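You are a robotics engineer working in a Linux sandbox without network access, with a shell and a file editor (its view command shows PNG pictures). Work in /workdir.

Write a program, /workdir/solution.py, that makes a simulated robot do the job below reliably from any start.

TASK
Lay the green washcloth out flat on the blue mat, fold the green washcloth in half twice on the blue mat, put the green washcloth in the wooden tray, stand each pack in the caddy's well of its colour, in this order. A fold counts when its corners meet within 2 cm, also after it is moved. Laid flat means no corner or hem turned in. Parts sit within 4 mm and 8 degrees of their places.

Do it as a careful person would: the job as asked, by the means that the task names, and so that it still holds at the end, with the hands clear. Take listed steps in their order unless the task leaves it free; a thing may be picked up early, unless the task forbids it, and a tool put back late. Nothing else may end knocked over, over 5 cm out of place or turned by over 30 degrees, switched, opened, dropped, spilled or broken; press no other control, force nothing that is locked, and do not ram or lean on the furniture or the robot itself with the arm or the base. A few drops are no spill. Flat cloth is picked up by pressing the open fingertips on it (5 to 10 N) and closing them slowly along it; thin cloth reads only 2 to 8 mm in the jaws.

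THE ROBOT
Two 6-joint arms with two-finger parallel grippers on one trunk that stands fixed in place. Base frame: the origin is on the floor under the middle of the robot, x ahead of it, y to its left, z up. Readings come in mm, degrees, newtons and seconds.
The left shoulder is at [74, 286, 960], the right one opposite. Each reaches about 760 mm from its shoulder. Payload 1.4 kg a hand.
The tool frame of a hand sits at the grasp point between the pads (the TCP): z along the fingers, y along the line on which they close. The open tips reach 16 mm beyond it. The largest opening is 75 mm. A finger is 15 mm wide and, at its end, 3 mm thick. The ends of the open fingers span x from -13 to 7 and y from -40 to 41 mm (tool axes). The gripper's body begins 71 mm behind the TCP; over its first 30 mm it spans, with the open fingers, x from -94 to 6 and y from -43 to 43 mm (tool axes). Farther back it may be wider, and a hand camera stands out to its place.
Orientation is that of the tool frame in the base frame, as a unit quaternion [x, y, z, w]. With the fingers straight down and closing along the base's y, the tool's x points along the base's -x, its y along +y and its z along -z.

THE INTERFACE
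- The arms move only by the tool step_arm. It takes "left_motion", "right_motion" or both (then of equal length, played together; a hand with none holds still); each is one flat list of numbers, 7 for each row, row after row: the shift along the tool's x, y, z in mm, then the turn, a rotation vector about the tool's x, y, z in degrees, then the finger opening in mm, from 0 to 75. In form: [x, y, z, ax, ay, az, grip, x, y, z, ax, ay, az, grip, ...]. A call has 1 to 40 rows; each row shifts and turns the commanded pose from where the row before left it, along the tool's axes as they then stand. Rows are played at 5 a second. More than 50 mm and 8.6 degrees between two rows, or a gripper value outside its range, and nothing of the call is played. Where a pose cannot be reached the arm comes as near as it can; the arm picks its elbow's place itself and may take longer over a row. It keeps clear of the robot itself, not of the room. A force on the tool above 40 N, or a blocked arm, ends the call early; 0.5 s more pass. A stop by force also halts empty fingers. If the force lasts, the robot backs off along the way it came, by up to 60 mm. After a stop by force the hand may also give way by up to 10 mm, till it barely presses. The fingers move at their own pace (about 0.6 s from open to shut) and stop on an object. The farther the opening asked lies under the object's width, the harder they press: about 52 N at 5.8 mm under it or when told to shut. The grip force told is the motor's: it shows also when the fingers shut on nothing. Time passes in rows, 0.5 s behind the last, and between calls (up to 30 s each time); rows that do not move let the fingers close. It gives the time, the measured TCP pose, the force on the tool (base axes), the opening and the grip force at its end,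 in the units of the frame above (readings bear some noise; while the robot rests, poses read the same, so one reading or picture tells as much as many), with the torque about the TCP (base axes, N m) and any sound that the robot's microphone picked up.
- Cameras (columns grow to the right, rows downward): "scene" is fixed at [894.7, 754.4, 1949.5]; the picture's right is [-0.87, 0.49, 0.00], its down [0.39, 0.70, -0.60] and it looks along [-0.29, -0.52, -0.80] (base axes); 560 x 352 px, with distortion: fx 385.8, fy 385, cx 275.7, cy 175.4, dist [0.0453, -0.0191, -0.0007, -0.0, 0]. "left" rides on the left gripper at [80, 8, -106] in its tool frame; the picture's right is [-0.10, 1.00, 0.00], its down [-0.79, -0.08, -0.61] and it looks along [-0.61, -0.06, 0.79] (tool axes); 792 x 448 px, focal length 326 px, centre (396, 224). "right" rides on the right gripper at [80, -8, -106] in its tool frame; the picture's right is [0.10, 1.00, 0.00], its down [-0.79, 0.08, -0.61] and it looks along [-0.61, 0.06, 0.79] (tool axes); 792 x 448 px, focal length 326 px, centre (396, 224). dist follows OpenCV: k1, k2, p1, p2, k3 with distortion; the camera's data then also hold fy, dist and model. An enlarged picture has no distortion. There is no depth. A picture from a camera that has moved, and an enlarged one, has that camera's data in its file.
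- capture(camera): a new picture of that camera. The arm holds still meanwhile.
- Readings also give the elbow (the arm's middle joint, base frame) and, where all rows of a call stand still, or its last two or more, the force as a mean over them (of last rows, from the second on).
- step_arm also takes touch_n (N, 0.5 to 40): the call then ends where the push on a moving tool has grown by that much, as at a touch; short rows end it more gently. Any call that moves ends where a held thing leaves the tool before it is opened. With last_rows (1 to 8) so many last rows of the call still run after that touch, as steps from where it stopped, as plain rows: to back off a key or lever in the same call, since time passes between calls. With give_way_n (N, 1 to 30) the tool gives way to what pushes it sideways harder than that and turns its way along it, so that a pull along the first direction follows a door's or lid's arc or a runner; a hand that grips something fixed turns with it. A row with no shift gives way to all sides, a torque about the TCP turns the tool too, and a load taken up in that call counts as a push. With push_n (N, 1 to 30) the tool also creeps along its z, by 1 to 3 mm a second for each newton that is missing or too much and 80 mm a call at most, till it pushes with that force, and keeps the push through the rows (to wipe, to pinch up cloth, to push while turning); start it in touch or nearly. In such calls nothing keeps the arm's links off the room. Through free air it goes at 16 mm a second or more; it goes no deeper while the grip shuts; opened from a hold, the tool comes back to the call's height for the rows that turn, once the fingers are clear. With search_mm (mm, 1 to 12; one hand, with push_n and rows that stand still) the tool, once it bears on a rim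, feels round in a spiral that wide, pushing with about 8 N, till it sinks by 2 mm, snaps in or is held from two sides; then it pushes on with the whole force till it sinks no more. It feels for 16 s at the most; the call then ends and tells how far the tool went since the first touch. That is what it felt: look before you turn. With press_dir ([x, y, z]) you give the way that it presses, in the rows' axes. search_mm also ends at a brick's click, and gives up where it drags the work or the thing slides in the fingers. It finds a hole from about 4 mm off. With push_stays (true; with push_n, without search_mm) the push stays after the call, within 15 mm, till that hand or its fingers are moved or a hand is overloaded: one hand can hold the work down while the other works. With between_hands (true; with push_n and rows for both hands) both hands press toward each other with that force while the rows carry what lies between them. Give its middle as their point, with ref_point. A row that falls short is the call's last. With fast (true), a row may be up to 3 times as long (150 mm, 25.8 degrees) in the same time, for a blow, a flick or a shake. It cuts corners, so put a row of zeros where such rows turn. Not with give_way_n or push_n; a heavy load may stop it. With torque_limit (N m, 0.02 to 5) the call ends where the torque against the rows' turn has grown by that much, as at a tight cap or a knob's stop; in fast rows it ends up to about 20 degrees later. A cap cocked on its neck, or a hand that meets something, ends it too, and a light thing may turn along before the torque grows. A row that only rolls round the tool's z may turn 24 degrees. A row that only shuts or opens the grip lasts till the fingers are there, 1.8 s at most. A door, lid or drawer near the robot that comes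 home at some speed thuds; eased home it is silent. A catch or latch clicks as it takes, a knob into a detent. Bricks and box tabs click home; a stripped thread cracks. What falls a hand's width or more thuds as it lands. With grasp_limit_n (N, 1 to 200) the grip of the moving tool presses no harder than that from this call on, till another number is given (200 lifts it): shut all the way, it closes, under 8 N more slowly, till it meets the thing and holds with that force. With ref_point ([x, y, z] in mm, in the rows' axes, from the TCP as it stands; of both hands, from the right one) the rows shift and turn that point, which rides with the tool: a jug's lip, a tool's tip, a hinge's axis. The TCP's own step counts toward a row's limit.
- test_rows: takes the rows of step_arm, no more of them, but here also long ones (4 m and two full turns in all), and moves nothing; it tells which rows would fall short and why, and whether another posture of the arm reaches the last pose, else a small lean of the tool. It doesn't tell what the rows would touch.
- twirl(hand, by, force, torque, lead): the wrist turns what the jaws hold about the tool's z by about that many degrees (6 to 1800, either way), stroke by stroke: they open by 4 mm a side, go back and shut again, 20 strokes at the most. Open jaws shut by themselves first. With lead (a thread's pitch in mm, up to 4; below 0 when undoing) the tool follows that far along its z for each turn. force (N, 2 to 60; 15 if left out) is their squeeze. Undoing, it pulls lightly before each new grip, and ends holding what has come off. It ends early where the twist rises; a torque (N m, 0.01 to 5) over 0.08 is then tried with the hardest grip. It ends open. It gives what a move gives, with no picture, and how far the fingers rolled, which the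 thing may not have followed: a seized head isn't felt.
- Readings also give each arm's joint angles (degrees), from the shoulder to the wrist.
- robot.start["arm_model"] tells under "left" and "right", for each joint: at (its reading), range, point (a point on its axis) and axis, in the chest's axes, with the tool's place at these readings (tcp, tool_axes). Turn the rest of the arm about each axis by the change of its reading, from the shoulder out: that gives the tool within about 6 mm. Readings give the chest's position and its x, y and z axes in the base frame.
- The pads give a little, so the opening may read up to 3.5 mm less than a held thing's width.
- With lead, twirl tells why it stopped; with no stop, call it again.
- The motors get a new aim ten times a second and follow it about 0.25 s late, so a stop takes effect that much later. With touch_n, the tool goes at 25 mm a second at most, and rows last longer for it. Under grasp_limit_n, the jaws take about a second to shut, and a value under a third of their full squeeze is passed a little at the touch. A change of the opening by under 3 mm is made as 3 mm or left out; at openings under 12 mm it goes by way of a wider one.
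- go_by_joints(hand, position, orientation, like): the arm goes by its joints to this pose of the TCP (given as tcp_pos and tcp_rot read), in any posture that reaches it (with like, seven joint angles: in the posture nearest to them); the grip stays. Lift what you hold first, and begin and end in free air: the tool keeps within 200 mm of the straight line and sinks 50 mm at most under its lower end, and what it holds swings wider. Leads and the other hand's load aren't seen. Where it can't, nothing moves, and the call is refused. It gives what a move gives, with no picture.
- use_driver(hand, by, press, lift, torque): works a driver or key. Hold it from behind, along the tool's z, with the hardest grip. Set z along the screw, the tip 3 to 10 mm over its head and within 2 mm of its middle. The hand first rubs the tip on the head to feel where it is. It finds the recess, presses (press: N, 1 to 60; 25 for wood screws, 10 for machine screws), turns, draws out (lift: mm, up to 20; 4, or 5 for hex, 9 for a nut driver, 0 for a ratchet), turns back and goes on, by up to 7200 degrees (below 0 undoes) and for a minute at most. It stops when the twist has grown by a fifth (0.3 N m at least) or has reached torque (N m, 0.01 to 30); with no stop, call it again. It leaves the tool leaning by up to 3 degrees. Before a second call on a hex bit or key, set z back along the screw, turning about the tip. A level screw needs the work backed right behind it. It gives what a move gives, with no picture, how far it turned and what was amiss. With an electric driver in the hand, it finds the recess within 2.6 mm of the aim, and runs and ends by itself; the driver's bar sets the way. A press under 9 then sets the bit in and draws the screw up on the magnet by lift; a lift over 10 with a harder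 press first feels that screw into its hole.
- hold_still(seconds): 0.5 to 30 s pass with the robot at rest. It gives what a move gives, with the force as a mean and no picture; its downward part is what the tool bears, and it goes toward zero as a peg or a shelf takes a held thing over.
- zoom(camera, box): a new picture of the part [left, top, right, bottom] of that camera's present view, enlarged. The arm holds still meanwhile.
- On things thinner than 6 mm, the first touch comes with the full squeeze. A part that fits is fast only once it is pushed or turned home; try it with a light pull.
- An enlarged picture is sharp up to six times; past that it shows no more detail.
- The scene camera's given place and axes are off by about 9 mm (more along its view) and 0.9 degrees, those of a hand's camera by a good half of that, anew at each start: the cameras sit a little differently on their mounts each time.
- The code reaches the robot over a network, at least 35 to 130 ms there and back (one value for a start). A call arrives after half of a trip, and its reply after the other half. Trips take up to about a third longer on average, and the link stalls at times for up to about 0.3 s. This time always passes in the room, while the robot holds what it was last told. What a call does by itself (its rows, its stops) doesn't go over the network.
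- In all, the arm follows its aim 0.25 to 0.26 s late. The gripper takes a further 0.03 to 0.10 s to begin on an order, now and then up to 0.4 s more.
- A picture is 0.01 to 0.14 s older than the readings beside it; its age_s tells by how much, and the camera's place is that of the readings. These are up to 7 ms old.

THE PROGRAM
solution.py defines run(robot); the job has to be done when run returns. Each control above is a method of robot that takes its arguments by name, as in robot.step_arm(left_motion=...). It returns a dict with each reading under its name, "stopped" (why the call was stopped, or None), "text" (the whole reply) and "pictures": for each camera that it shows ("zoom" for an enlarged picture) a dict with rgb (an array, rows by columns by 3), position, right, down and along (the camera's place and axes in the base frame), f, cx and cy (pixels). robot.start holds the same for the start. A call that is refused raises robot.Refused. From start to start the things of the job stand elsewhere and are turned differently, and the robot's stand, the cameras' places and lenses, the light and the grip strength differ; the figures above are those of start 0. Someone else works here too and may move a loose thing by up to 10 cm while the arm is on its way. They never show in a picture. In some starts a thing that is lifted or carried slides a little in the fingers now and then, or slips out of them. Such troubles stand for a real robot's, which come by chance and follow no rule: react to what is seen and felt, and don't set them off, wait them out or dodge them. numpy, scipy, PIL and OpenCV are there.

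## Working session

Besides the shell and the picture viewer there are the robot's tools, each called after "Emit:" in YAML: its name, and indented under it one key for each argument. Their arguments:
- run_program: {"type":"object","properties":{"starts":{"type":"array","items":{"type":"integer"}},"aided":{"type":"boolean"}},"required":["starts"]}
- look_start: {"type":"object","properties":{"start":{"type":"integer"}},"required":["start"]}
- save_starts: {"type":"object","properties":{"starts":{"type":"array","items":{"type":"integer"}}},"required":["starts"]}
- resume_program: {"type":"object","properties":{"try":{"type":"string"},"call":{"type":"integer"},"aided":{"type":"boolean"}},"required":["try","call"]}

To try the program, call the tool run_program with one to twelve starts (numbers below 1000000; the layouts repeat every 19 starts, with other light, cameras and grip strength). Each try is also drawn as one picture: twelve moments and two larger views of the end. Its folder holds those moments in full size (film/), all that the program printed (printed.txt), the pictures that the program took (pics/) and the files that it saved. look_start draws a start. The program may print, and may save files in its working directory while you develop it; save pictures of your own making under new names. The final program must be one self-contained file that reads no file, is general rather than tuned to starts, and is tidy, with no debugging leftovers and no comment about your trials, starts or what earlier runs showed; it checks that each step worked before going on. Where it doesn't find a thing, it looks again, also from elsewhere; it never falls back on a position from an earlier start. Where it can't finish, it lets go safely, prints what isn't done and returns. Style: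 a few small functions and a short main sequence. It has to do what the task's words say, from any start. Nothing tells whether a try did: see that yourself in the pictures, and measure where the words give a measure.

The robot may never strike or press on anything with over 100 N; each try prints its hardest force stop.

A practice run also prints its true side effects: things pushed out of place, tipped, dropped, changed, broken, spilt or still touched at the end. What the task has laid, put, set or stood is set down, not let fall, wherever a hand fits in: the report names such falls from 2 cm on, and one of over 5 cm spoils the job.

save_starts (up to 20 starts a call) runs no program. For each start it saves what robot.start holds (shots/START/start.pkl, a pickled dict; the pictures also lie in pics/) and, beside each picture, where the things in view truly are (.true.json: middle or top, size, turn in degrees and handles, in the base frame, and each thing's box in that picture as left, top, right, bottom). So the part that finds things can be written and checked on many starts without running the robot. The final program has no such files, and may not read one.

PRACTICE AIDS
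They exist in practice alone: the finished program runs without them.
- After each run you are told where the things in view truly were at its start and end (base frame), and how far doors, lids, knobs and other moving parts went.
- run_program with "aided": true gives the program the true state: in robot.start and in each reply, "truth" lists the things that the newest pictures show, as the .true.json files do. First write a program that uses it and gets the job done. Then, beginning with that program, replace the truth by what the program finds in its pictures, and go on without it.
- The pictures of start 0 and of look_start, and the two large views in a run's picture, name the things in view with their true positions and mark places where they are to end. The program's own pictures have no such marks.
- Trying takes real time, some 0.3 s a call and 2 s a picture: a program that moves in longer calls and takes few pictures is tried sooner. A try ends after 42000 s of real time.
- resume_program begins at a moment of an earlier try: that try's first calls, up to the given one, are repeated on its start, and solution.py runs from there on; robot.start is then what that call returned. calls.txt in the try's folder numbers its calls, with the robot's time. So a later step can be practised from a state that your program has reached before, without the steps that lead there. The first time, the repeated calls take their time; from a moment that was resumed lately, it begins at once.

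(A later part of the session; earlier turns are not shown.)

View /tmp/m.png

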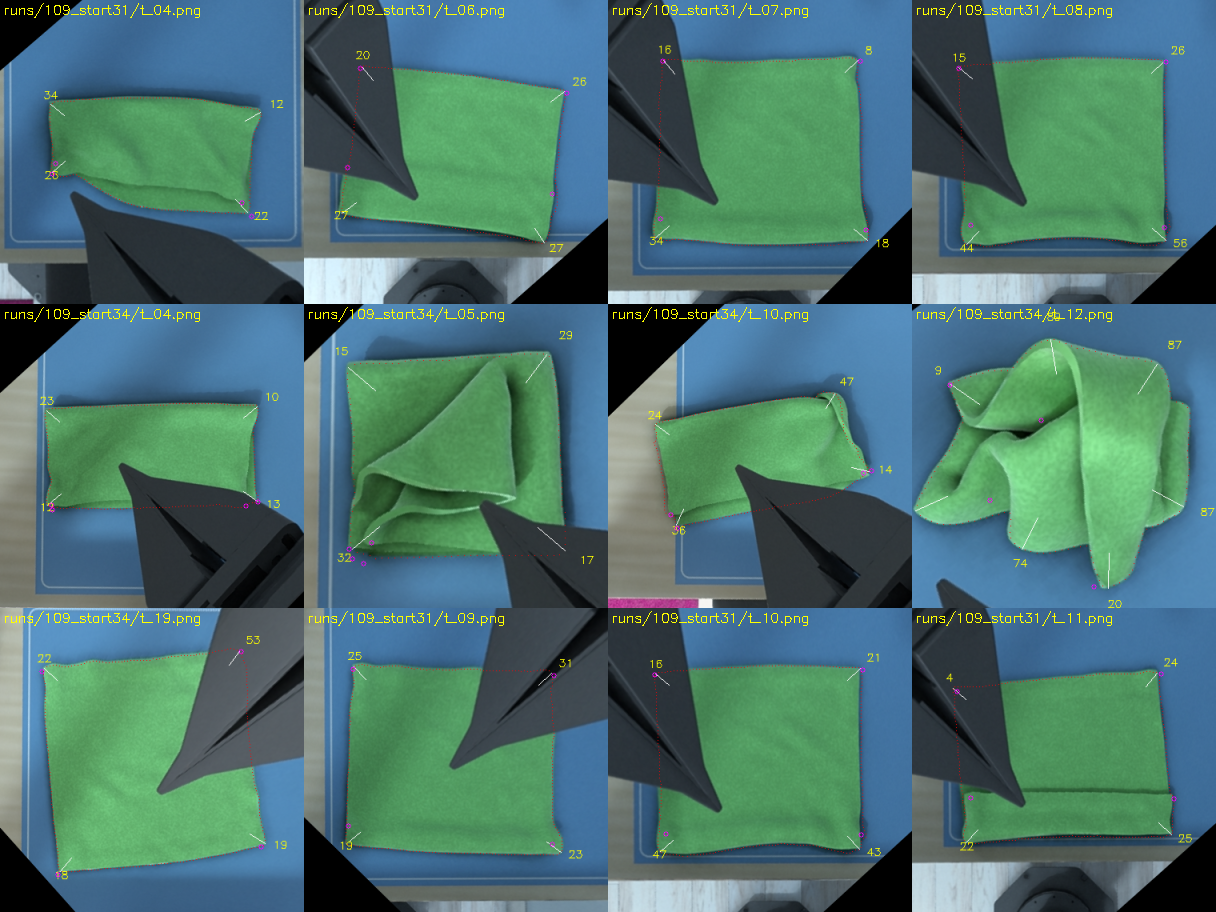

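```bash
cd /workdir && cat src/h_packs.py; n=$(grep -n "CHECKPOINT packs" runs/109_start31/log.txt | cut -d: -f1); tail -n +$n runs/109_start31/log.txt | grep -v "^  #.*\(capture\|zoom\|test_rows\)" | cut -c1-210 | head -120
```

```text
# ---------------------------------------------------------------- standing the packs in their wells

PACK_GRIP = 36.0        # newtons
PACKS_TOP = WELL_FLOOR + 110


def update_wells(packs, seen):
    """The wells keep their pattern: move it as a whole to where most of them were seen, and add the new ones."""
    pairs = [(pack.well, well) for pack, well in zip(packs, seen) if pack.well is not None and well is not None]
    if len(pairs) >= 3:
        old, new = (np.array(side) @ [1, 1j] for side in zip(*pairs))
        turns = [((new[j] - new[i]) / (old[j] - old[i]), i) for i, j in itertools.permutations(range(len(old)), 2)]
        agree = max((np.abs((old - old[i]) * spin / abs(spin) + new[i] - new) < 5 for spin, i in turns), key=np.sum)
        old, new = old[agree], new[agree]
        spin = np.exp(1j * np.angle(np.vdot(old - old.mean(), new - new.mean())))
        for pack in packs:
            if pack.well is not None and agree.sum() >= 3:
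                moved = (pack.well @ [1, 1j] - old.mean()) * spin + new.mean()
                pack.well = np.array([moved.real, moved.imag])
    for pack, well in zip(packs, seen):
        pack.well = well if pack.well is None else pack.well


def take_stock(rig, packs):
    """Look over the table's right side, from more places while a pack or a well is missing."""
    views = []
    for count, offset in enumerate(((-130, -340), (60, -350), (-170, -230), (-60, -60), (-180, -450), (200, -380), (150, -80))):
        views += survey(rig, rig.right, at(rig.mat[:2] + offset, CADDY_TOP), 2, 440)
        if count == 0 or not views:
            continue
        find_wall(rig, views)
        low, high = np.array([rig.mat[0] - 240, rig.wall.centre[1] + 1000]), rig.mat[:2] + [420, 170]
        update_wells(packs, [find_well(views, pack, low, high)[0] for pack in packs])
        for pack in packs:
            foot, axis, match = find_pack(views, pack, low, high)
            if match > 0.22 and axis[2] < 1:
                middle = foot + axis * pack.height / 2
                close = survey(rig, rig.right, middle, 3, 370)
                if len(close) > 1:
                    foot, axis, match = find_pack(close, pack, middle[:2] - 110, middle[:2] + 110)
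            pack.foot, pack.axis = (foot, axis) if match > 0.22 else (None, None)
        if all(pack.foot is not None and pack.well is not None for pack in packs):
            return


def obstacles(rig, packs, but, caddy_top=CADDY_TOP):
    wells = np.array([pack.well for pack in packs if pack.well is not None])
    along = np.linalg.svd(wells - wells.mean(0))[2][0]
    caddy = Block(wells.mean(0), caddy_top, (204, 152), heading(along))
    return [rig.wall, caddy] + [block for pack in packs if pack is not but for block in pack.blocks()]


def pose_cost(arm, pose, width, blocks):
    """How awkward and how tight it is to come down to a pose among the wall and the other blocks."""
    if not arm.reaches(pose, 4) or not arm.reaches(shifted(pose, UP * 35), 2):
        return np.inf
    room = min(clearance(pose, width, blocks), blocks[0].distance(arm.wrist_motor(pose)).min())
    roll = abs(wrap(yaw_of(pose[1]) - arm.bearing(pose[0])))
    stretched = not arm.reaches(shifted(pose, at(toward(arm.bearing(pose[0])) * 20, 45)), 2)
    misses = sum(norm(p - pose[0]) < 25 and norm(rotvec(R.T @ pose[1])) < 20 for p, R in arm.misses)
    return np.inf if room < 2 else max(0, 17 - room) ** 2 / 2 + roll / 8 + 30 * stretched + 30 * misses


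def best_heading(arm, point, tilt, width, blocks):
    poses = [(point, facing(arm.bearing(point) + off, tilt)) for off in range(-105, 106, 15)]
    return min(((pose_cost(arm, pose, width, blocks), pose) for pose in poses), key=lambda item: item[0])


def plan_into_well(rig, packs, pack):
    """The cheapest way to take a standing pack to its well, as (cost, opening, grasp, release)."""
    arm, plans = rig.right, []
    around, at_well = obstacles(rig, packs, pack), obstacles(rig, packs, pack, CADDY_TOP - 14)
    for tilt, height in itertools.product(range(0, 57, 7), {max(48, pack.shoulder - 8), max(48, pack.shoulder + 4)}):
        extra = tilt / 4 + (height > pack.shoulder) * 6
        if plans and min(plan[0] for plan in plans) < extra:
            continue
        second, release = best_heading(arm, at(pack.well, WELL_FLOOR + height), tilt, 2 * pack.radius + 9, at_well)
        for spare, dearer in ((18, 0), (10, 12)) if second < np.inf else ():
            first, grasp = best_heading(arm, pack.foot + UP * height, tilt, 2 * pack.radius + spare, around)
            plans.append((first + second + extra + dearer, 2 * pack.radius + spare, grasp, release))
    return min(plans, key=lambda plan: plan[0], default=(np.inf,))


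def free_spot(rig, blocks):
    """A place on the mat with room round it, in easy reach of the right hand."""
    spots = [at((x, rig.mat[1] + y), MAT_TOP) for x in np.arange(rig.mat[0] - 140, 500, 40) for y in (-70, 0, 70)]
    return max(spots, key=lambda p: min(130, *(b.distance(p) for b in blocks)) - abs(norm((p - rig.right.base)[:2]) - 410))


def plan_off_its_side(rig, packs, pack):
    """The cheapest way to stand a fallen pack on the mat, or else to lay it there where it can be taken better."""
    arm, blocks, plans = rig.right, obstacles(rig, packs, pack), []
    spot = free_spot(rig, blocks)
    rise = np.degrees(np.arcsin(pack.axis[2]))
    for part, flip, tilt, askew in itertools.product((0.6, 0.8, 0.35), (1, -1), range(-48, 49, 8), (0, -15, 15, -30, 30)):
        point = pack.foot + pack.axis * part * pack.height + UP * max(0, 21 - pack.radius)
        grasp = point, facing(heading(flip * pack.axis) + askew, tilt)      # the closing jaws turn the pack square to them
        width = min(75.0, 2 * pack.radius + 16 + abs(askew) / 2)
        first = pose_cost(arm, grasp, width, blocks) + 100 * abs(part - 0.6) + 4 * abs(askew)
        if first < np.inf:
            height = (point - pack.foot) @ pack.axis
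            cost, release = best_heading(arm, at(spot, MAT_TOP + height), tilt + (90 - rise) * flip, width, blocks)
            plans.append((first + cost + 2 * max(0, abs(tilt + (90 - rise) * flip) - 40), width, grasp, release))
            for side in (-90, 90):
                release = at(spot, MAT_TOP + max(21, pack.radius)), facing(arm.bearing(spot) + side, tilt - rise * flip)
                plans.append((first + pose_cost(arm, release, width, blocks) + 300 + abs(tilt), width, grasp, release))
    return min(plans, key=lambda plan: plan[0], default=(np.inf,))


def next_move(rig, packs):
    """The pack to move next and its plan: far and right wells come first, and packs that are hemmed in last."""
    waiting = [pack for pack in packs if pack.foot is not None and pack.well is not None and not pack.seated]
    options = []
    for rank, pack in enumerate(sorted(waiting, key=lambda pack: pack.well @ [-3, 1])):
        plan = (plan_into_well if pack.stands else plan_off_its_side)(rig, packs, pack)
        options.append((plan[0] + 25 * rank - 60 * (not pack.stands), pack, plan))
        if options[-1][0] < 25 * (rank + 1):
            break
    cost, pack, plan = min(options, key=lambda option: option[0], default=(np.inf, None, None))
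    return (pack, *plan[1:]) if cost < np.inf else None


def lifted(arm, pose, z):
    return arm.leaned(shifted(pose, UP * max(0, z - pose[0][2])))


def grasp_pack(rig, pack, width, grasp):
    """Take a pack after another look at it; gives its foot and axis in the tool's frame, or None."""
    arm, middle = rig.right, pack.foot + pack.axis * pack.height / 2
    arm.grip = width
    back = pose_to_see(arm, middle, yaw_of(grasp[1]), PACKS_TOP + 55, np.clip(tilt_of(grasp[1]) - 20, 0, 20), 20)
    if not (back and shows(arm, back, middle) and min(clearance(back, width, []), rig.wall_room(arm, back, width)) > 15):
        back = next(iter(viewpoints(rig, arm, middle, 1, 370)), lifted(arm, grasp, PACKS_TOP + 50))
    rig.swing({arm: back})
    for first in (True, False):
        views = [rig.look(arm)]
        foot, axis, match = fit_standing(views, pack, pack.foot) if pack.stands else fit_lying(views, pack, pack.foot, pack.axis)
        if first and (match < 0.25 or norm(foot - pack.foot) > 13):
            return None
        if match > 0.3 and norm(foot - pack.foot) < (13 if first else 7):
            grasp, pack.foot, pack.axis = shifted(grasp, foot - pack.foot), foot, axis
        if first:
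            if not (rig.swing({arm: lifted(arm, grasp, PACKS_TOP + 40)}, rest=0)
                    and rig.move({arm: [lifted(arm, grasp, grasp[0][2] + 35), grasp]}, 10, rest=2)):
                rig.move({arm: [lifted(arm, arm.aim, PACKS_TOP + 50)]}, 15)
                return None
        elif norm(arm.pose[0] - grasp[0]) > 2.5:
            rig.move({arm: [grasp]}, rest=2)
            rig.settle([arm], 1.5, 2)
    rig.set_grip([arm], 0, rows=4, grasp_limit_n=PACK_GRIP)
    p, R = arm.pose
    return ((pack.foot - p) @ R * [1, 0, 1], unit(pack.axis @ R * [1, 0, 1])) if carries(arm, pack) else None


def carries(arm, pack):
    return 2 * pack.cap - 4 < arm.width < 2 * pack.radius + 3


def upright_at(foot, hold, R):
    """The pose near the orientation R in which the held pack stands upright with its foot at a point."""
    R = rotmat(np.degrees(np.cross(R @ hold[1], UP))) @ R
    return foot - R @ hold[0], R


def wells_shift(view, packs, pack):
    """By how much the rings around a pack's well lie off where they were thought to be."""
    known = [other for other in packs if other.well is not None]

    def score(x):
        parts = [np.array(ring_match([view], other, other.well + x)) * np.exp(-(norm(other.well - pack.well) / 60) ** 2)
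                 for other in known]
        total, count = sum(parts)
        return total / (count + 6)

    tries = level_grid((-33, -33), (34, 34), 3.0, 0)[..., :2].reshape(-1, 2)
    shift, match = climb(score, tries[(score(tries) - norm(tries) / 600).argmax()], (1.2, 1.2))
    return shift if match > 0.1 else None


def watch_well(rig, packs, pack):
    """Bring the left hand's camera to where it sees a pack's well from the mat's side, past the other packs."""
    arm, wells = rig.left, np.array([other.well for other in packs if other.well is not None])
    middle, others, options = at(wells.mean(0), CADDY_TOP + 30), obstacles(rig, packs, pack)[2:], []
    for yaw, distance, tilt in itertools.product(range(-90, -44, 8), range(400, 700, 40), range(5, 50, 8)):
        R = facing(yaw, tilt)
        pose = middle - facing(yaw, tilt + 22)[:, 2] * distance - R @ arm.mount[0], R
        if pose[0][1] > wells[:, 1].max() + 230 and pose[0][2] > 860 and arm.reaches(pose, 5):
            line = np.linspace(at(pack.well, CADDY_TOP + 5), arm.camera_pose(pose)[0], 60)
            hidden = pack.radius - min([pack.radius] + [block.distance(line).min() for block in others])
            options.append((yaw + distance / 12 + abs(tilt - 25) / 2 + 3 * hidden, pose))
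    arm.grip = 0.0
    _, pose = min(options, key=lambda option: option[0], default=(0, arm.aim))
    if norm(pose[0] - arm.aim[0]) > 30:
        rig.swing({arm: pose})


def sight_held(rig, packs, pack, hold):
    """Look at the held pack and at the rings with both cameras; gives how the pack sits in the fingers."""
    p, R = rig.right.pose
    foot, axis = p + R @ hold[0], R @ hold[1]
    around = box_points((-45, 45), (-45, 45), (-8, foot[2] + pack.height + 12 - CADDY_TOP), 200) + at(pack.well, CADDY_TOP)
    views = [rig.look(rig.right), close_look(rig, rig.left, around)]
    shift = wells_shift(views[0], packs, pack)
    ray = unit(at(pack.well, CADDY_TOP) - views[0].place)
    for other in packs if shift is not None else ():     # a flat view tells little of how far away the rings are
        other.shift_well(shift - ray[:2] * (shift @ ray[:2]) * np.clip(2 + 4 * ray[2], 0, 1))
    shift = wells_shift(views[1], packs, pack)
    if shift is None:
        return hold
    views[1].place = views[1].place - at(shift, 0)
    fingers = np.split(hand_points((p, R), rig.right.width)[0], 2)
    views[1].free &= ~covered_by(views[1], fingers, int(3 * views[1].focal[0] / norm(p - views[1].place)))
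    foot, seen_axis, match = fit_free(views, pack, foot, axis)
    return ((foot - p) @ R, seen_axis @ R if norm(seen_axis - axis) > 0.08 else hold[1]) if match > 0.2 else hold


def into_well(rig, packs, pack, hold, R):
    """Bring the held pack's foot over its ring by sight and lower it; tells whether it went in."""
    arm = rig.right

    def lower(z, step, off=(0, 0)):
        rig.move({arm: [upright_at(at(pack.well + off, z), hold, R)]}, step, rest=2)
        return arm.pose[0] + arm.pose[1] @ hold[0]

    lower(CADDY_TOP + 24, 12)
    rig.settle([arm], 2.0, 2)
    hold = sight_held(rig, packs, pack, hold)
    for off in ((0, 0), (0, 0), (1.5, 0), (-1.5, 0), (0, 1.5), (0, -1.5), (3, 0), (-3, 0)):
        for _ in range(3):
            lower(CADDY_TOP + 6, 6, off)
            rig.settle([arm], 1.0, 2)
            if not carries(arm, pack):
                return False
            hold = sight_held(rig, packs, pack, hold)
            if norm((arm.pose[0] + arm.pose[1] @ hold[0] - at(pack.well + off, CADDY_TOP + 6)) * [1, 1, 0.3]) < 1.6:
                break
        if lower(CADDY_TOP - 6, 3, off)[2] < CADDY_TOP - 3.2 and lower(CADDY_TOP - 14, 3, off)[2] < CADDY_TOP - 9:
            lower(WELL_FLOOR, 4, off)
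            pack.foot, pack.axis = at(pack.well, WELL_FLOOR), UP
            return True
        lower(CADDY_TOP + 12, 6)
    return False


def carry_pack(rig, pack, hold, goal):
    """Lift the held pack over the others and bring it above a pose; tells whether it is still held."""
    arm, high = rig.right, PACKS_TOP + 18 + norm(hold[0])
    rig.move({arm: [lifted(arm, shifted(arm.aim, UP), high)]}, 18)
    if carries(arm, pack):
        rig.swing({arm: lifted(arm, goal, high)}, 30, rest=0)
    return carries(arm, pack)


def move_pack(rig, packs, pack, width, grasp, release):
    """Carry out one plan; tells whether the pack now stands in its well."""
    arm, stood, done = rig.right, pack.stands, False
    hold = grasp_pack(rig, pack, width, grasp)
    arm.misses.append(grasp if hold is None else release)       # should the pack be left over, it is tried another way
    if hold is not None:
        if carry_pack(rig, pack, hold, release) and stood:
            watch_well(rig, packs, pack)
            done = into_well(rig, packs, pack, hold, release[1])
            if not done:
                rig.swing({rig.left: parked(rig.left)})
                spot = free_spot(rig, obstacles(rig, packs, pack))
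                release = upright_at(spot, hold, facing(arm.bearing(spot), tilt_of(release[1])))
        if not done and carries(arm, pack) and carry_pack(rig, pack, hold, release):
            rig.move({arm: [lifted(arm, release, release[0][2] + 15), shifted(release, -UP)]}, 10, rest=2)
        width = 2 * pack.radius + 9
    if hold is not None or arm.grip == 0:
        rig.set_grip([arm], width, rows=3, grasp_limit_n=200)
        rig.move({arm: [lifted(arm, arm.aim, arm.aim[0][2] + 25), lifted(arm, shifted(arm.aim, UP * 26), PACKS_TOP + 50)]}, 15)
    return done


def push_plans(rig, packs, pack):
    """Ways to roll or shove a fallen pack to where it has more room, as (cost, first pose, last pose)."""
    arm, blocks = rig.right, obstacles(rig, packs, pack)
    middle, side = pack.foot + pack.axis * pack.height / 2, unit(np.cross(pack.axis, UP))
    rolls = [(middle + pack.radius * toward(behind) @ [UP, -way] - 3 * UP, way * 45, 60 - behind)
             for way in (side, -side) for behind in (60, 40, 20)]
    shoves = [(middle - way * (pack.height / 2 + 12), way * 80, 0) for way in (pack.axis, -pack.axis)]
    for point, push, dearer in rolls + shoves:
        line = middle + push + np.outer([-0.5, 0, 0.5], pack.axis * pack.height)
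        room = min(block.distance(line).min() - (block.top - TABLE > 150) * 20 for block in blocks)
        dearer += 0.3 * abs(norm((middle + push - arm.base)[:2]) - 380) - 2 * min(room, 80)
        for off, tilt, lean in itertools.product(range(-90, 91, 30), range(0, 46, 15), (0, 20, 40)):
            first = tip_pose(point, point[2], turn('x', -lean) @ facing(arm.bearing(point) + off, tilt))
            poses = first, shifted(first, push * [1, 1, 0])
            yield dearer + (tilt + lean) / 4 + sum(pose_cost(arm, pose, 0, blocks) for pose in poses), *poses


def push_clear(rig, packs, pack):
    """Move a fallen pack that cannot be grasped with the shut fingertips."""
    arm = rig.right
    cost, first, last = min(push_plans(rig, packs, pack), key=lambda plan: plan[0])
    arm.grip = 0.0
    arm.misses.append(first)
    if cost < np.inf and rig.swing({arm: lifted(arm, shifted(first, [0, 10, 0]), PACKS_TOP + 40)}):
        rig.move({arm: [shifted(first, UP * 35)]}, 15, rest=2)
        rig.move({arm: [first, last]}, 4)
        rig.move({arm: [lifted(arm, arm.aim, PACKS_TOP + 50)]}, 15)


def stand_packs(rig):
    packs = all_packs()
    for count in range(20):
        rig.swing({rig.left: parked(rig.left)})
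        take_stock(rig, packs)
        if all(pack.well is not None and pack.seated for pack in packs):
            return
        move, watching = next_move(rig, packs), False
        stuck = [pack for pack in packs if pack.foot is not None and not pack.stands
                 and plan_off_its_side(rig, packs, pack)[0] == np.inf]
        if stuck and (count % 3 < 2 or not move):
            push_clear(rig, packs, stuck[count % len(stuck)])
            continue
        while move:
            clear_of_left = move[0].stands and move[0].foot[1] < rig.mat[1] - 130
            if watching and not clear_of_left:
                rig.swing({rig.left: parked(rig.left)})
            watching = move_pack(rig, packs, *move)
            move = next_move(rig, packs) if watching else None
    raise GiveUp('not in their wells: ' + ', '.join(p.name for p in packs if p.well is None or not p.seated))


CHECKPOINT packs 384
  #385 t=745.1 rt=1.6 step_arm 10  l:[297.8, 376.2, 995.5] F[0.3, 0.7, -1.0] w75.0
  #386 t=747.9 rt=1.6 step_arm 11  r:[272.6, -443.7, 1010.7] F[-0.2, -0.4, -0.3] w0.0
  #388 t=753.9 rt=3.8 step_arm 27  r:[353.7, -300.1, 1008.0] F[1.1, 1.0, 1.0] w0.0
  #390 t=756.2 rt=1.3 step_arm 8  r:[487.8, -234.1, 963.7] F[0.7, -0.1, 0.1] w0.0
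  #392 t=760.9 rt=2.6 step_arm 20  r:[426.1, -425.5, 995.4] F[-1.3, 0.0, -0.3] w0.0
STOCK [('yellow', '[339.6, -337.2, 740.0]', ''), ('teal', '[299.2, -413.2, 740.0]', ''), ('purple', '[398.6, -412.1, 740.0]', ''), ('orange', '[369.9, -524.6, 740.0]', ''), ('green', '[333.2, -277.8, 740.0]', '
  wells ['[578.3, -296.4]', '[579.6, -360.5]', '[580.2, -424.7]', '[510.7, -296.6]', '[511.6, -361.3]', '[511.2, -424.3]'] wall -536.0
  #394 t=777.9 rt=8.8 step_arm 9  r:[387.7, -402.4, 899.1] F[1.6, -0.1, -0.3] w48.8
  #396 t=779.4 rt=0.8 step_arm 4  r:[392.3, -413.5, 888.5] F[0.7, 0.0, -0.9] w48.8
  #397 t=782.1 rt=1.6 step_arm 11  r:[386.8, -412.3, 802.8] F[-0.4, -0.4, -0.3] w48.8
  #399 t=783.4 rt=0.7 step_arm 3  r:[387.9, -411.1, 803.2] F[-0.3, -0.2, 0.6] w48.8
  #400 t=784.8 rt=0.8 step_arm 4  r:[390.9, -413.6, 808.6] F[-0.3, 0.7, 0.3] w48.8
  #401 t=786.1 rt=0.8 step_arm 4  r:[393.8, -415.6, 812.7] F[-1.5, 0.6, -0.1] w48.8
  #402 t=788.0 rt=1.5 step_arm 5 {'grasp_limit_n': 36.0} r:[394.6, -415.7, 813.0] F[-1.2, -0.5, 1.5] w30.0
  #403 t=790.2 rt=2.1 step_arm 8  r:[394.3, -415.2, 945.7] F[0.3, -0.1, -2.3] w30.0
  #404 t=792.6 rt=2.4 step_arm 9  r:[571.7, -421.5, 926.3] F[-3.2, 1.5, -1.9] w30.0
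  #405 t=796.8 rt=4.0 step_arm 18  l:[495.6, -47.6, 965.9] F[-1.5, 0.0, -0.2] w0.0
watch_well ((yellow teal purple orange green red) purple) -> None
  #406 t=799.1 rt=2.3 step_arm 9  r:[563.9, -420.6, 849.0] F[-2.1, 0.2, -1.0] w30.0
  #407 t=800.6 rt=1.4 step_arm 4  r:[565.8, -422.9, 852.0] F[-1.3, 0.3, 0.2] w30.0
  #408 t=801.9 rt=1.3 step_arm 4  r:[565.6, -425.3, 852.4] F[-0.7, 0.0, -1.2] w30.0
HELD purple foot-well [-11.2   4.8   7.4] mid-well [-9.1  4.4  7.4] TRUE mid [-10.    3.    8.5] tilt 2.2 2 caddy [538.0, -360.0] -90.0
  #411 t=804.0 rt=1.9 step_arm 5  r:[564.4, -426.0, 843.5] F[1.1, 1.4, 4.0] w30.0
  #412 t=805.3 rt=1.5 step_arm 4  r:[566.4, -427.7, 843.5] F[-0.3, 0.0, -0.1] w30.0
  #413 t=806.7 rt=1.4 step_arm 4  r:[566.4, -427.4, 843.3] F[-2.2, 1.5, -0.1] w30.0
HELD purple foot-well [-9.   0.  -1.7] mid-well [-7.7 -0.1 -1.7] TRUE mid [-8.   0.  -0.5] tilt 1.4 1 caddy [538.0, -360.0] -90.0
  #416 t=808.2 rt=1.6 step_arm 3  r:[566.9, -426.0, 843.3] F[0.6, 0.3, 3.1] w30.0
  #417 t=809.6 rt=1.5 step_arm 4  r:[567.5, -425.4, 843.5] F[-0.3, 1.2, 1.0] w30.0
  #418 t=811.0 rt=1.3 step_arm 4  r:[567.3, -425.9, 843.6] F[0.9, -0.6, 1.5] w30.0
HELD purple foot-well [-9.1 -0.2 -1.7] mid-well [-7.9 -0.3 -1.7] TRUE mid [-8.   1.  -0.5] tilt 1.3 1 caddy [538.0, -360.0] -90.0
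  #421 t=812.5 rt=1.5 step_arm 3  r:[567.4, -425.4, 843.3] F[-0.4, 1.2, -0.2] w30.0
  #422 t=814.2 rt=1.7 step_arm 4  r:[567.8, -425.3, 843.6] F[2.1, -1.4, 3.0] w30.0
  #423 t=815.6 rt=1.4 step_arm 4  r:[567.8, -425.2, 843.2] F[1.4, 0.4, 3.4] w30.0
HELD purple foot-well [-8.8 -0.  -1.8] mid-well [-7.5 -0.1 -1.8] TRUE mid [-7.   1.  -0.5] tilt 1.4 1 caddy [538.0, -360.0] -90.0
  #426 t=817.9 rt=2.5 step_arm 7  r:[567.5, -424.6, 842.1] F[-2.5, 0.2, 6.2] w30.0
  #427 t=819.7 rt=1.8 step_arm 6  r:[565.9, -422.1, 848.9] F[1.1, -0.1, -0.8] w30.0
  #428 t=820.9 rt=1.4 step_arm 3  r:[565.3, -421.9, 843.4] F[-0.9, 0.5, 2.4] w30.0
  #429 t=822.2 rt=1.4 step_arm 4  r:[566.9, -421.5, 843.6] F[0.5, -0.5, 0.9] w30.0
  #430 t=823.6 rt=1.3 step_arm 4  r:[570.2, -424.1, 843.3] F[2.4, -0.4, 5.3] w30.0
HELD purple foot-well [-5.7  5.1 -2.7] mid-well [-4.6  4.7 -2.7] TRUE mid [-4.   4.   0.5] tilt 1.3 1 caddy [538.0, -360.0] -90.0
  #433 t=825.1 rt=1.4 step_arm 3  r:[569.9, -425.0, 843.2] F[1.2, 0.1, 1.6] w30.0
  #434 t=826.5 rt=1.4 step_arm 4  r:[568.8, -426.9, 843.2] F[3.3, -0.4, 4.0] w30.0
  #435 t=827.9 rt=1.4 step_arm 4  r:[566.0, -426.9, 843.3] F[2.4, 0.8, 3.5] w30.0
HELD purple foot-well [-10.7   3.8  -2.5] mid-well [-9.   3.6 -2.5] TRUE mid [-9.   1.  -0.5] tilt 1.9 2 caddy [538.0, -360.0] -90.0
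  #438 t=829.4 rt=1.5 step_arm 3  r:[565.4, -429.4, 843.3] F[2.1, -0.5, 5.1] w30.0
  #439 t=830.8 rt=1.3 step_arm 4  r:[567.3, -429.1, 843.3] F[-0.1, -0.4, 2.7] w30.0
  #440 t=832.2 rt=1.4 step_arm 4  r:[567.3, -429.0, 843.5] F[1.4, 0.4, 1.5] w30.0
HELD purple foot-well [-7.8 -0.6 -0.9] mid-well [-10.8  -0.1  -1. ] TRUE mid [-7.  -1.  -0.5] tilt 3.4 2 caddy [538.0, -360.0] -90.0
  #443 t=834.6 rt=2.5 step_arm 7  r:[572.4, -428.1, 841.0] F[-1.8, 0.7, 4.3] w30.0
  #444 t=836.3 rt=1.7 step_arm 6  r:[570.2, -427.5, 848.0] F[0.9, -0.1, -0.6] w30.0
  #445 t=837.7 rt=1.3 step_arm 4  r:[571.5, -427.8, 842.0] F[0.4, -1.0, 2.2] w30.0
  #446 t=839.0 rt=1.3 step_arm 4  r:[572.0, -427.7, 841.9] F[1.7, -1.4, 5.0] w30.0
  #447 t=840.4 rt=1.5 step_arm 4  r:[571.7, -427.5, 841.4] F[-2.9, 1.0, 4.7] w30.0
HELD purple foot-well [-10.3   0.1  -1.2] mid-well [-8.8  0.  -1.2] TRUE mid [-5.   0.  -0.5] tilt 1.7 7 caddy [538.0, -360.0] -90.0
  #450 t=842.0 rt=1.6 step_arm 3  r:[572.3, -426.9, 841.4] F[0.6, -0.4, 2.8] w30.0
  #451 t=843.3 rt=1.5 step_arm 4  r:[572.4, -427.2, 841.1] F[-1.4, 1.1, 5.5] w30.0
  #452 t=844.7 rt=1.5 step_arm 4  r:[573.0, -425.8, 841.0] F[-2.6, 0.6, 4.6] w30.0
HELD purple foot-well [-9.7 -0.3 -1.4] mid-well [-7.9 -0.3 -1.4] TRUE mid [-4.   0.  -0.5] tilt 1.9 7 caddy [538.0, -360.0] -90.0
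  #455 t=846.3 rt=1.5 step_arm 3  r:[573.1, -425.5, 841.3] F[1.7, -0.9, 6.3] w30.0
  #456 t=847.6 rt=1.5 step_arm 4  r:[573.3, -425.6, 841.5] F[2.3, -0.6, 5.2] w30.0
  #457 t=849.1 rt=1.5 step_arm 4  r:[573.6, -425.3, 841.4] F[3.3, -0.2, 5.4] w30.0
HELD purple foot-well [-9.3 -0.5 -1.6] mid-well [-7.7 -0.5 -1.6] TRUE mid [-4.   0.  -0.5] tilt 1.7 7 caddy [538.0, -360.0] -90.0
  #460 t=851.3 rt=2.4 step_arm 6  r:[573.1, -424.9, 840.6] F[-0.2, 0.1, 5.5] w30.0
  #461 t=853.0 rt=1.8 step_arm 6  r:[571.8, -420.7, 842.8] F[1.6, -0.2, 2.4] w30.0
  #462 t=854.4 rt=1.5 step_arm 4  r:[570.7, -420.6, 842.6] F[0.4, -0.7, 4.9] w30.0
  #463 t=855.8 rt=1.5 step_arm 4  r:[570.3, -420.6, 842.4] F[-3.1, 0.4, 1.6] w30.0
  #464 t=857.1 rt=1.5 step_arm 4  r:[571.2, -421.0, 842.6] F[1.2, -1.0, 5.4] w30.0
HELD purple foot-well [-11.2   7.8  -0.2] mid-well [-9.7  6.9 -0.3] TRUE mid [-6.   6.   0.5] tilt 1.9 7 caddy [538.0, -360.0] -90.0
  #467 t=858.7 rt=1.5 step_arm 3  r:[570.6, -422.9, 842.2] F[-1.5, -0.2, 4.5] w30.0
  #468 t=860.0 rt=1.3 step_arm 4  r:[571.1, -422.7, 842.5] F[1.0, -0.7, 4.4] w30.0
  #469 t=861.4 rt=1.4 step_arm 4  r:[573.9, -428.0, 841.3] F[1.9, -1.1, 3.6] w30.0
HELD purple foot-well [-7.3  3.6 -1. ] mid-well [-6.5  3.4 -1. ] TRUE mid [-2.   0.  -0.5] tilt 0.9 6 caddy [538.0, -360.0] -90.0
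  #472 t=863.0 rt=1.5 step_arm 3  r:[573.7, -428.6, 840.8] F[-3.4, 0.7, 2.1] w30.0
  #473 t=864.4 rt=1.5 step_arm 4  r:[573.7, -428.9, 840.8] F[-1.1, -0.1, 4.2] w30.0
  #474 t=865.7 rt=1.3 step_arm 4  r:[573.9, -428.9, 841.2] F[0.7, -0.1, 3.8] w30.0
HELD purple foot-well [-6.8 -0.8 -2. ] mid-well [-6.  -1.1 -2. ] TRUE mid [-2.   0.  -0.5] tilt 1.0 6 caddy [538.0, -360.0] -90.0
  #477 t=867.9 rt=2.3 step_arm 6  r:[573.2, -427.7, 840.6] F[-0.9, 1.7, 7.5] w30.0
  #478 t=869.7 rt=1.9 step_arm 6  r:[570.8, -427.0, 841.7] F[-0.1, 0.6, 2.4] w30.0
  #479 t=871.0 rt=1.5 step_arm 4  r:[570.8, -426.5, 841.3] F[-0.2, -0.2, 5.4] w30.0
  #480 t=872.4 rt=1.4 step_arm 4  r:[571.2, -426.4, 841.2] F[1.3, 0.1, 4.5] w30.0
  #481 t=873.8 rt=1.5 step_arm 4  r:[573.2, -424.7, 841.4] F[2.2, 0.5, 5.1] w30.0
HELD purple foot-well [-9.8  3.9 -0.6] mid-well [-8.6  3.9 -0.7] TRUE mid [-4.   1.  -0.5] tilt 1.3 7 caddy [538.0, -360.0] -90.0
  #484 t=875.3 rt=1.5 step_arm 3  r:[573.0, -427.1, 841.1] F[-0.3, 0.2, 4.4] w30.0
  #485 t=876.7 rt=1.4 step_arm 4  r:[573.1, -427.0, 841.2] F[0.8, -0.4, 4.1] w30.0
  #486 t=878.2 rt=1.5 step_arm 4  r:[573.3, -427.0, 841.4] F[2.9, -0.3, 4.5] w30.0
HELD purple foot-well [-9.6  3.7 -0.6] mid-well [-8.2  3.5 -0.6] TRUE mid [-3.   1.  -0.5] tilt 1.6 7 caddy [538.0, -360.0] -90.0
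  #489 t=879.8 rt=1.6 step_arm 3  r:[573.0, -427.0, 841.0] F[-2.6, -0.3, 2.5] w30.0
  #490 t=881.1 rt=1.4 step_arm 4  r:[573.3, -427.5, 841.4] F[2.2, -1.1, 5.9] w30.0
  #491 t=882.5 rt=1.4 step_arm 4  r:[573.1, -426.9, 840.9] F[-0.9, 0.7, 2.9] w30.0
HELD purple foot-well [-9.4  3.8 -1. ] mid-well [-7.9  3.4 -1. ] TRUE mid [-3.   1.  -0.5] tilt 1.7 7 caddy [538.0, -360.0] -90.0
  #494 t=884.7 rt=2.1 step_arm 6  r:[572.5, -426.6, 840.1] F[-2.8, 1.3, 7.0] w30.0
  #495 t=886.4 rt=1.8 step_arm 6  r:[573.6, -428.0, 841.8] F[2.2, -1.7, 4.2] w30.0
  #496 t=887.8 rt=1.4 step_arm 4  r:[572.6, -428.6, 840.8] F[-1.9, 0.3, 5.1] w30.0
  #497 t=889.1 rt=1.4 step_arm 4  r:[572.8, -428.3, 840.8] F[-2.2, 0.5, 3.9] w30.0
  #498 t=890.5 rt=1.3 step_arm 4  r:[573.3, -428.4, 841.6] F[2.6, -0.7, 6.5] w30.0
HELD purple foot-well [-9.5  3.  -0.8] mid-well [-8.1  2.5 -0.8] TRUE mid [-4.   0.  -0.5] tilt 1.5 7 caddy [538.0, -360.0] -90.0
  #501 t=892.1 rt=1.5 step_arm 3  r:[573.5, -428.9, 841.4] F[1.3, -0.3, 6.6] w30.0
  #502 t=893.5 rt=1.5 step_arm 4  r:[573.3, -429.1, 841.5] F[2.6, -0.5, 6.1] w30.0
  #503 t=895.0 rt=1.5 step_arm 4  r:[573.3, -429.0, 841.5] F[3.3, -0.3, 6.3] w30.0
HELD purple foot-well [-9.2  3.  -0.9] mid-well [-8.   2.5 -0.9] TRUE mid [-3.   0.  -0.5] tilt 1.5 7 caddy [538.0, -360.0] -90.0
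  #506 t=896.6 rt=1.5 step_arm 3  r:[573.0, -429.6, 840.8] F[-4.5, 1.6, 3.0] w30.0
  #507 t=898.0 rt=1.5 step_arm 4  r:[573.5, -429.9, 841.2] F[2.1, 1.4, 5.4] w30.0
  #508 t=899.3 rt=1.6 step_arm 4  r:[573.3, -429.8, 841.0] F[0.4, 1.3, 4.9] w30.0
HELD purple foot-well [-8.4 -0.6 -1.6] mid-well [-7.1 -1.2 -1.6] TRUE mid [-3.  -1.  -0.5] tilt 1.6 7 caddy [538.0, -360.0] -90.0
  #511 t=901.7 rt=2.3 step_arm 7  r:[572.7, -429.1, 840.2] F[0.2, 0.0, 8.6] w30.0
  #512 t=903.5 rt=1.7 step_arm 6  r:[570.8, -427.8, 841.8] F[-1.3, 0.1, 0.1] w30.0
  #513 t=905.0 rt=1.8 step_arm 4  r:[579.3, -429.5, 840.3] F[-3.1, 0.3, 0.7] w30.0
  #514 t=906.4 rt=1.4 step_arm 4  r:[579.6, -428.7, 840.4] F[1.2, -0.5, 4.3] w30.0
  #515 t=907.8 rt=1.5 step_arm 4  r:[579.7, -428.5, 840.7] F[2.2, -0.6, 4.0] w30.0
HELD purple foot-well [-2.8 -2.1 -4.9] mid-well [-2.3 -2.  -4.9] TRUE mid [ 3.  -2.  -1.5] tilt 0.6 6 caddy [538.0, -360.0] -90.0
  #518 t=909.4 rt=1.6 step_arm 3  r:[579.0, -427.7, 840.7] F[-2.3, 1.2, 0.7] w30.0
  #519 t=910.8 rt=1.7 step_arm 4  r:[579.2, -427.3, 841.1] F[4.8, -1.6, 3.1] w30.0
  #520 t=912.2 rt=1.4 step_arm 4  r:[579.3, -426.3, 841.2] F[2.8, -1.4, 4.5] w30.0
HELD purple foot-well [-4.4  3.2 -2.5] mid-well [-3.6  3.2 -2.5] TRUE mid [ 2.  -1.  -1.5] tilt 1.0 7 caddy [538.0, -360.0] -90.0
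  #523 t=913.8 rt=1.6 step_arm 3  r:[578.9, -428.5, 840.8] F[0.7, 0.1, 5.2] w30.0
  #524 t=915.1 rt=1.4 step_arm 4  r:[579.3, -429.1, 840.9] F[0.7, 0.1, 4.0] w30.0
  #525 t=916.5 rt=1.4 step_arm 4  r:[579.4, -428.8, 841.1] F[1.2, -0.3, 4.2] w30.0
HELD purple foot-well [-3.9 -1.9 -4.5] mid-well [-2.9 -2.3 -4.5] TRUE mid [ 2.  -1.  -1.5] tilt 1.1 7 caddy [538.0, -360.0] -90.0
  #528 t=918.7 rt=2.1 step_arm 6  r:[578.3, -426.0, 839.4] F[-3.6, -0.1, 5.2] w30.0
```

```bash
cd /workdir && sed -n 95,425p src/a_core.py
```

```text
def rectangle(centre, size, yaw):
    corners = np.array([[-1, -1], [1, -1], [1, 1], [-1, 1]]) * np.asarray(size) / 2
    return np.asarray(centre)[:2] + corners @ turn('z', yaw)[:2, :2].T


# ---------------------------------------------------------------- one arm

class Arm:
    """An arm's kinematics, with the errors that lie between its readings and where it truly is."""

    def __init__(self, name):
        self.name, self.side = name, 1 if name == 'left' else -1
        self.base = np.array([60.0, 300.0 * self.side, 960.0])
        self.errors = USUAL_ERRORS
        self.way = np.zeros(6)          # the way that each joint last turned
        self.lag, self.droop = JOINT_LAG, np.zeros(6)
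        along, right = unit(np.array([-0.6095, -0.0605 * self.side, 0.7905])), [-0.0975 * self.side, 0.9952, 0]
        down = unit(np.cross(along, right))
        self.mount = np.array([80.0, 8 * self.side, -106]), np.array([np.cross(down, along), down, along]).T
        self.sightings, self.fingers, self.misses = [], [], []
        self.stopped = False
        self.joints = self.sent = self.aim = self.grip = self.width = self.force = self.lens = None

    def links(self, q):
        """Shoulder, elbow and the two wrist points, then the tool's pose."""
        R = turn('z', -self.side * q[0])
        points = [self.base + R[:, 0] * 20]
        for angle, link in zip(q[1:4], (UP * UPPER_ARM, FOREARM, UP * WRIST)):
            R = R @ turn('y', angle)
            points.append(points[-1] + R @ link)
        R = R @ turn('x', -self.side * (q[4] - 90)) @ turn('z', -self.side * q[5])
        return points, (points[-1] + R @ HAND, R)

    def forward(self, q):
        return self.links(q)[1]

    def inverse(self, pose):
        wrist = pose[0] - pose[1] @ HAND - self.base
        azimuth = heading(wrist)
        R = turn('z', -azimuth) @ pose[1]
        pitch = heading([R[2, 2], R[0, 2]]) % 360
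        R = turn('y', -pitch) @ R
        swing = heading([R[2, 2], -R[1, 2]])
        roll = heading((turn('x', -swing) @ R)[:, 0])
        span = np.array([wrist[2], norm(wrist[:2]) - 20]) - WRIST * toward(pitch)
        fore = norm(FOREARM)
        cosine = (span @ span - UPPER_ARM ** 2 - fore ** 2) / (2 * UPPER_ARM * fore)
        bend = np.degrees(np.arccos(np.clip(cosine, -1, 1)))
        shoulder = heading(span) - heading([UPPER_ARM, 0] + fore * toward(bend))
        elbow = bend + heading([FOREARM[2], -FOREARM[0]])
        return np.array([-self.side * azimuth, shoulder, elbow, pitch - shoulder - elbow,
                         90 - self.side * swing, -self.side * roll])

    def wrist_motor(self, pose):
        """Points round the end of the motor that stands out of the wrist."""
        (_, _, upper, wrist), _ = self.links(self.inverse(pose))
        along, side = unit(wrist - upper), at(toward(self.bearing(wrist) + 90), 0)
        return wrist + 90 * np.cross(along, side) + 31 * toward(np.arange(0, 360, 45)).T @ [along, side]

    def sag(self, q):
        """How far the weight of the hand bends the elbow and the wrist."""
        points, (p, R) = self.links(q)
        out = toward(-self.side * q[0])
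        hand = (p + R @ [-35, 0, -90])[:2] @ out
        elbow, wrist = points[1][:2] @ out, points[2][:2] @ out
        return np.array([0, 0, 0.002 * (hand - elbow) + 0.0025 * (wrist - elbow), 0.003 * (hand - wrist), 0, 0])

    def true_pose(self, q, way, errors):
        p, R = self.forward(q + errors[:6] + self.sag(q) - JOINT_PLAY * way)
        lean = turn('x', errors[15]) @ turn('y', errors[16])
        return self.base + errors[6:9] + lean @ (p - self.base), lean @ R

    def camera_mount(self, errors):
        return self.mount[0] + errors[9:12], rotmat(errors[12:15]) @ self.mount[1]

    def camera_pose(self, pose, errors=None):
        place, axes = self.camera_mount(self.errors if errors is None else errors)
        return pose[0] + pose[1] @ place, pose[1] @ axes

    def readings_for(self, pose):
        lean = turn('x', self.errors[15]) @ turn('y', self.errors[16])
        q = self.inverse((self.base + (pose[0] - self.base - self.errors[6:9]) @ lean, lean.T @ pose[1]))
        return q - self.errors[:6] - self.sag(q)

    def reaches(self, pose, margin=3.0):
        q = self.readings_for(pose)
        return bool(np.all((q > JOINT_RANGE[:, 0] + margin) & (q < JOINT_RANGE[:, 1] - margin)))

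    def leaned(self, pose):
        """The pose, leaned outward about the fingertips by as little as brings it within reach."""
        tip = pose[0] + pose[1] @ TIP
        axis = at(toward(self.bearing(tip) - 90), 0)
        for angle in np.arange(0, 70, 0.5):
            R = rotmat(axis * angle) @ pose[1]
            if self.reaches((tip - R @ TIP, R), 2):
                return tip - R @ TIP, R
        raise GiveUp(f'a place is out of the {self.name} hand\'s reach')

    def bearing(self, point):
        return heading(np.asarray(point)[:2] - self.base[:2])

    @property
    def pose(self):
        return self.true_pose(self.joints, self.way, self.errors)

    @property
    def tip(self):
        p, R = self.pose
        return p + R @ TIP

    def read(self, reply):
        read = np.array(reply[self.name + '_tcp_pos']), Rotation.from_quat(reply[self.name + '_tcp_rot']).as_matrix()
        told = np.delete(np.array(reply[self.name + '_joint angles'], float), 2)
        self.joints = least_squares(lambda q: np.r_[self.forward(q)[0] - read[0], (q - told) * 2], told).x
        self.width, self.force = reply[self.name + '_gripper_width'], np.array(reply[self.name + '_force'])

    def forget_command(self):
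        self.sent, self.aim = self.joints.copy(), self.pose

    def row_to(self, q):
        (p0, R0), (p1, R1) = self.forward(self.sent), self.forward(q)
        self.sent = q
        return [*(R0.T @ (p1 - p0)), *rotvec(R0.T @ R1), self.grip]


# ---------------------------------------------------------------- pictures

class View:
    """A picture together with the pose of its camera."""

    def __init__(self, picture, pose=None):
        self.rgb = np.ascontiguousarray(picture['rgb'])
        self.hsv = cv2.cvtColor(cv2.GaussianBlur(self.rgb, (0, 0), 0.8), cv2.COLOR_RGB2HSV)
        self.focal = np.array([picture['f'], picture.get('fy', picture['f'])])
        self.centre = np.array([picture['cx'], picture['cy']]) - 0.5
        self.place, self.axes = pose or (np.array(picture['position']),
                                         np.array([picture['right'], picture['down'], picture['along']]).T)

    def rays(self, pixels):
        """Directions in the camera's own axes."""
        flat = (np.asarray(pixels, float) - self.centre) / self.focal
        return np.concatenate([flat, np.ones(flat.shape[:-1] + (1,))], -1)

    def on_level(self, pixels, z):
        rays = self.rays(pixels) @ self.axes.T
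        return self.place + rays * ((z - self.place[2]) / np.minimum(rays[..., 2:], -1e-3))

    def pixels(self, points):
        local = (np.asarray(points, float) - self.place) @ self.axes
        return local[..., :2] / np.maximum(local[..., 2:], 1e-3) * self.focal + self.centre

    def inside(self, pixels, margin=0):
        return np.all((pixels >= margin) & (pixels <= np.array(self.rgb.shape[1::-1]) - 1 - margin), -1)

    def coloured(self, hue, spread, saturation, value=35):
        off = np.abs(wrap(self.hsv[..., 0].astype(float) - hue, 180))
        return (off <= spread) & (self.hsv[..., 1] >= saturation) & (self.hsv[..., 2] >= value)


def sample(image, pixels):
    return map_coordinates(image.astype(np.float32), [pixels[..., 1], pixels[..., 0]], order=1, mode='nearest')


def morph(mask, operation, size):
    disc = cv2.getStructuringElement(cv2.MORPH_ELLIPSE, (size, size))
    return cv2.morphologyEx(mask.astype(np.uint8), operation, disc) > 0


def outlines(mask, least_area):
    """The outer contours of a mask's blobs, the largest first."""
    found, _ = cv2.findContours(mask.astype(np.uint8), cv2.RETR_EXTERNAL, cv2.CHAIN_APPROX_NONE)
    return [c[:, 0].astype(float) for c in sorted(found, key=cv2.contourArea, reverse=True)
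            if cv2.contourArea(c) >= least_area]


def sharpen_outline(outline, image, reach=4.0):
    """Move each point of an outline to where the image falls most steeply outward; also gives the normals."""
    along = unit(np.roll(outline, -4, 0) - np.roll(outline, 4, 0))
    normals = np.c_[-along[:, 1], along[:, 0]]
    steps = np.arange(-reach, reach + 0.1, 0.25)
    fall = -np.gradient(sample(image, outline[:, None] + normals[:, None] * steps[:, None]), axis=1)
    weight = np.clip(fall - 0.5 * fall.max(1, keepdims=True), 0, None) + 1e-9
    return outline + normals * ((weight @ steps) / weight.sum(1))[:, None], normals


# ---------------------------------------------------------------- moving

class Rig:
    """Both arms, moved in true poses."""

    def __init__(self, robot):
        self.robot = robot
        self.left, self.right = self.arms = Arm('left'), Arm('right')
        for arm in self.arms:
            arm.read(robot.start)
            arm.forget_command()
            arm.grip = min(75.0, arm.width)
            arm.lens = {key: robot.start['pictures'][arm.name][key] for key in ('f', 'cx', 'cy')}
        self.mat = None     # x, y and yaw
        self.wall = self.tray = None

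    def other(self, arm):
        return self.right if arm is self.left else self.left

    def wall_room(self, arm, pose, width):
        points = np.concatenate([*hand_points(pose, width), arm.wrist_motor(pose)])
        return np.inf if self.wall is None else self.wall.distance(points).min()

    def play(self, rows, **options):
        """Play rows; tells whether all of them ran as given."""
        for first in range(0, len(next(iter(rows.values()))), 40):
            motions = {arm.name + '_motion': [float(x) for row in part[first:first + 40] for x in row]
                       for arm, part in rows.items()}
            self.reply = self.robot.step_arm(**motions, **options)
            for arm in self.arms:
                arm.read(self.reply)
            astray = [arm for arm in rows if first + 40 >= len(rows[arm]) and not options
                      and rows_between(arm.forward(arm.sent), arm.forward(arm.joints), 35, 8) > 1]
            if self.reply['stopped'] or 'short' in self.reply['text'] or astray:
                for arm in rows:
                    arm.forget_command()
                    arm.stopped = True
                return False
        return True

    def follow(self, paths, rest=0, grip=None, **options):
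        """Play one row for each set of joint readings, aiming ahead of each joint by its friction.

        Given a grip, the jaws go evenly to that opening on the way.
        """
        goals = {}
        for arm, path in paths.items():
            goals[arm], last = [], arm.readings_for(arm.aim)
            for q in map(within_range, path):
                arm.way = np.clip(arm.way + (q - last) / 0.1, -1, 1)
                goals[arm].append(within_range(q + arm.droop + (arm.lag + JOINT_PLAY) * arm.way))
                last = q
            goals[arm] += ([goals[arm][-1]] + [within_range(last + arm.droop + JOINT_PLAY * arm.way)] * rest)[:rest]
            arm.aim = arm.true_pose(last, 0, arm.errors)
        rows = {arm: [] for arm in paths}
        for done, step in enumerate(zip(*goals.values())):
            parts = max(rows_between(arm.forward(arm.sent), arm.forward(q), 46, 8) for arm, q in zip(goals, step))
            for arm, q in zip(goals, step):
                if grip is not None:
                    arm.grip = grip + (arm.grip - grip) * (1 - 1 / max(1, len(paths[arm]) - done))
                rows[arm] += [arm.row_to(q) for q in np.linspace(arm.sent, q, parts + (parts > 1) + 1)[1:]]
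        return self.play(rows, **options)

    def move(self, routes, step=25.0, rest=0, **options):
        """Take hands along straight lines through their lists of poses, in step with each other."""
        paths = {arm: [] for arm in routes}
        last = {arm: arm.aim for arm in routes}
        for poses in zip(*routes.values()):
            goal = dict(zip(routes, poses))
            count = max(rows_between(last[arm], goal[arm], step, 5.5) for arm in routes)
            for arm in routes:
                paths[arm] += [arm.readings_for(arm.leaned(between(last[arm], goal[arm], (k + 1) / count)))
                               for k in range(count)]
            last = goal
        return self.follow(paths, rest, **options)

    def swing(self, goals, step=36.0, rest=2):
        """Take hands to poses by turning their joints evenly, without dipping or nearing the wall on the way."""
        for arm in goals:
            self.renew_command(arm)
            arm.lag, arm.droop = JOINT_LAG, np.zeros(6)
        ends = {arm: (arm.readings_for(arm.aim), arm.readings_for(arm.leaned(pose))) for arm, pose in goals.items()}
        count = 1
        for arm, (a, b) in ends.items():
            poses = [arm.forward(q) for q in np.linspace(a, b, 11)]
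            for (p0, R0), (p1, R1) in zip(poses, poses[1:]):
                count = max(count, 10 * norm(p1 - p0) / step, 10 * norm(rotvec(R0.T @ R1)) / 5.5)
        paths = {}
        for arm, (a, b) in ends.items():
            path = np.linspace(a, b, int(np.ceil(count)) + 1)
            poses = [arm.true_pose(q, 0, arm.errors) for q in path]
            room = np.array([[0, min(25, self.wall_room(arm, pose, arm.grip)), pose[0][2]] for pose in poses])
            lacks = np.maximum(0, np.linspace(room[0], room[-1], len(room)) - room)
            paths[arm] = [q if norm(lack) < 1 else arm.readings_for(arm.leaned(shifted(pose, lack)))
                          for q, pose, lack in zip(path, poses, lacks)][1:]
        return self.follow(paths, rest)

    def renew_command(self, arm):
        """After a stop the robot's own commanded pose is unknown: set it anew."""
        if arm.stopped:
            p, R = arm.forward(arm.sent)
            try:
                arm.read(self.robot.go_by_joints(hand=arm.name, position=p.tolist(),
                                                 orientation=Rotation.from_matrix(R).as_quat().tolist()))
                arm.stopped = False
            except self.robot.Refused:
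                pass

    def settle(self, arms, within=1.5, tries=4):
        """Nudge the joints until the fingertips are where they were aimed, learning their friction and load."""
        for _ in range(tries):
            off = [arm for arm in arms if norm(arm.tip - arm.aim[0] - arm.aim[1] @ TIP) > within]
            if not off:
                return True
            rows = {}
            for arm in off:
                miss = np.clip(arm.readings_for(arm.aim) + JOINT_PLAY * arm.way - arm.joints, -0.8, 0.8)
                arm.droop = np.clip(arm.droop + 0.45 * miss * arm.way ** 2, -1, 1)
                arm.lag = np.clip(arm.lag + 0.45 * miss * arm.way, 0.3 * JOINT_LAG, 1.8 * JOINT_LAG)
                push = np.clip(miss / 0.12, -1, 1) ** 3
                arm.way = np.where(np.abs(push) > 0.5, np.sign(miss), arm.way)
                goal = arm.readings_for(arm.aim) + arm.droop + JOINT_PLAY * arm.way
                rows[arm] = [arm.row_to(within_range(q)) for q in [goal + arm.lag * push] * 3 + [goal]]
            self.play(rows)
        return False

    def set_grip(self, arms, width, rows=1, **options):
        """Bring the jaws to an opening, evenly over so many rows."""
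        steps = {arm: np.linspace(arm.grip, width, rows + 1)[1:] for arm in arms}
        for arm in arms:
            arm.grip = width
        sway = 0.6 * (-1) ** np.arange(rows + rows % 2)     # rows that do not move would each wait for the fingers
        return self.play({arm: [[x, 0, 0, 0, 0, 0, w] for x, w in zip([*sway, 0], [*steps[arm], width, width])]
                          for arm in arms}, **options)

    def look(self, arm, box=None):
        if box is None:
            picture = self.robot.capture(camera=arm.name)['pictures'][arm.name]
        else:
            picture = self.robot.zoom(camera=arm.name, box=[int(x) for x in box])['pictures']['zoom']
        view = View(picture, arm.camera_pose(arm.pose))
        view.arm, view.joints, view.way, view.width = arm, arm.joints.copy(), arm.way.copy(), arm.width
        return view
```

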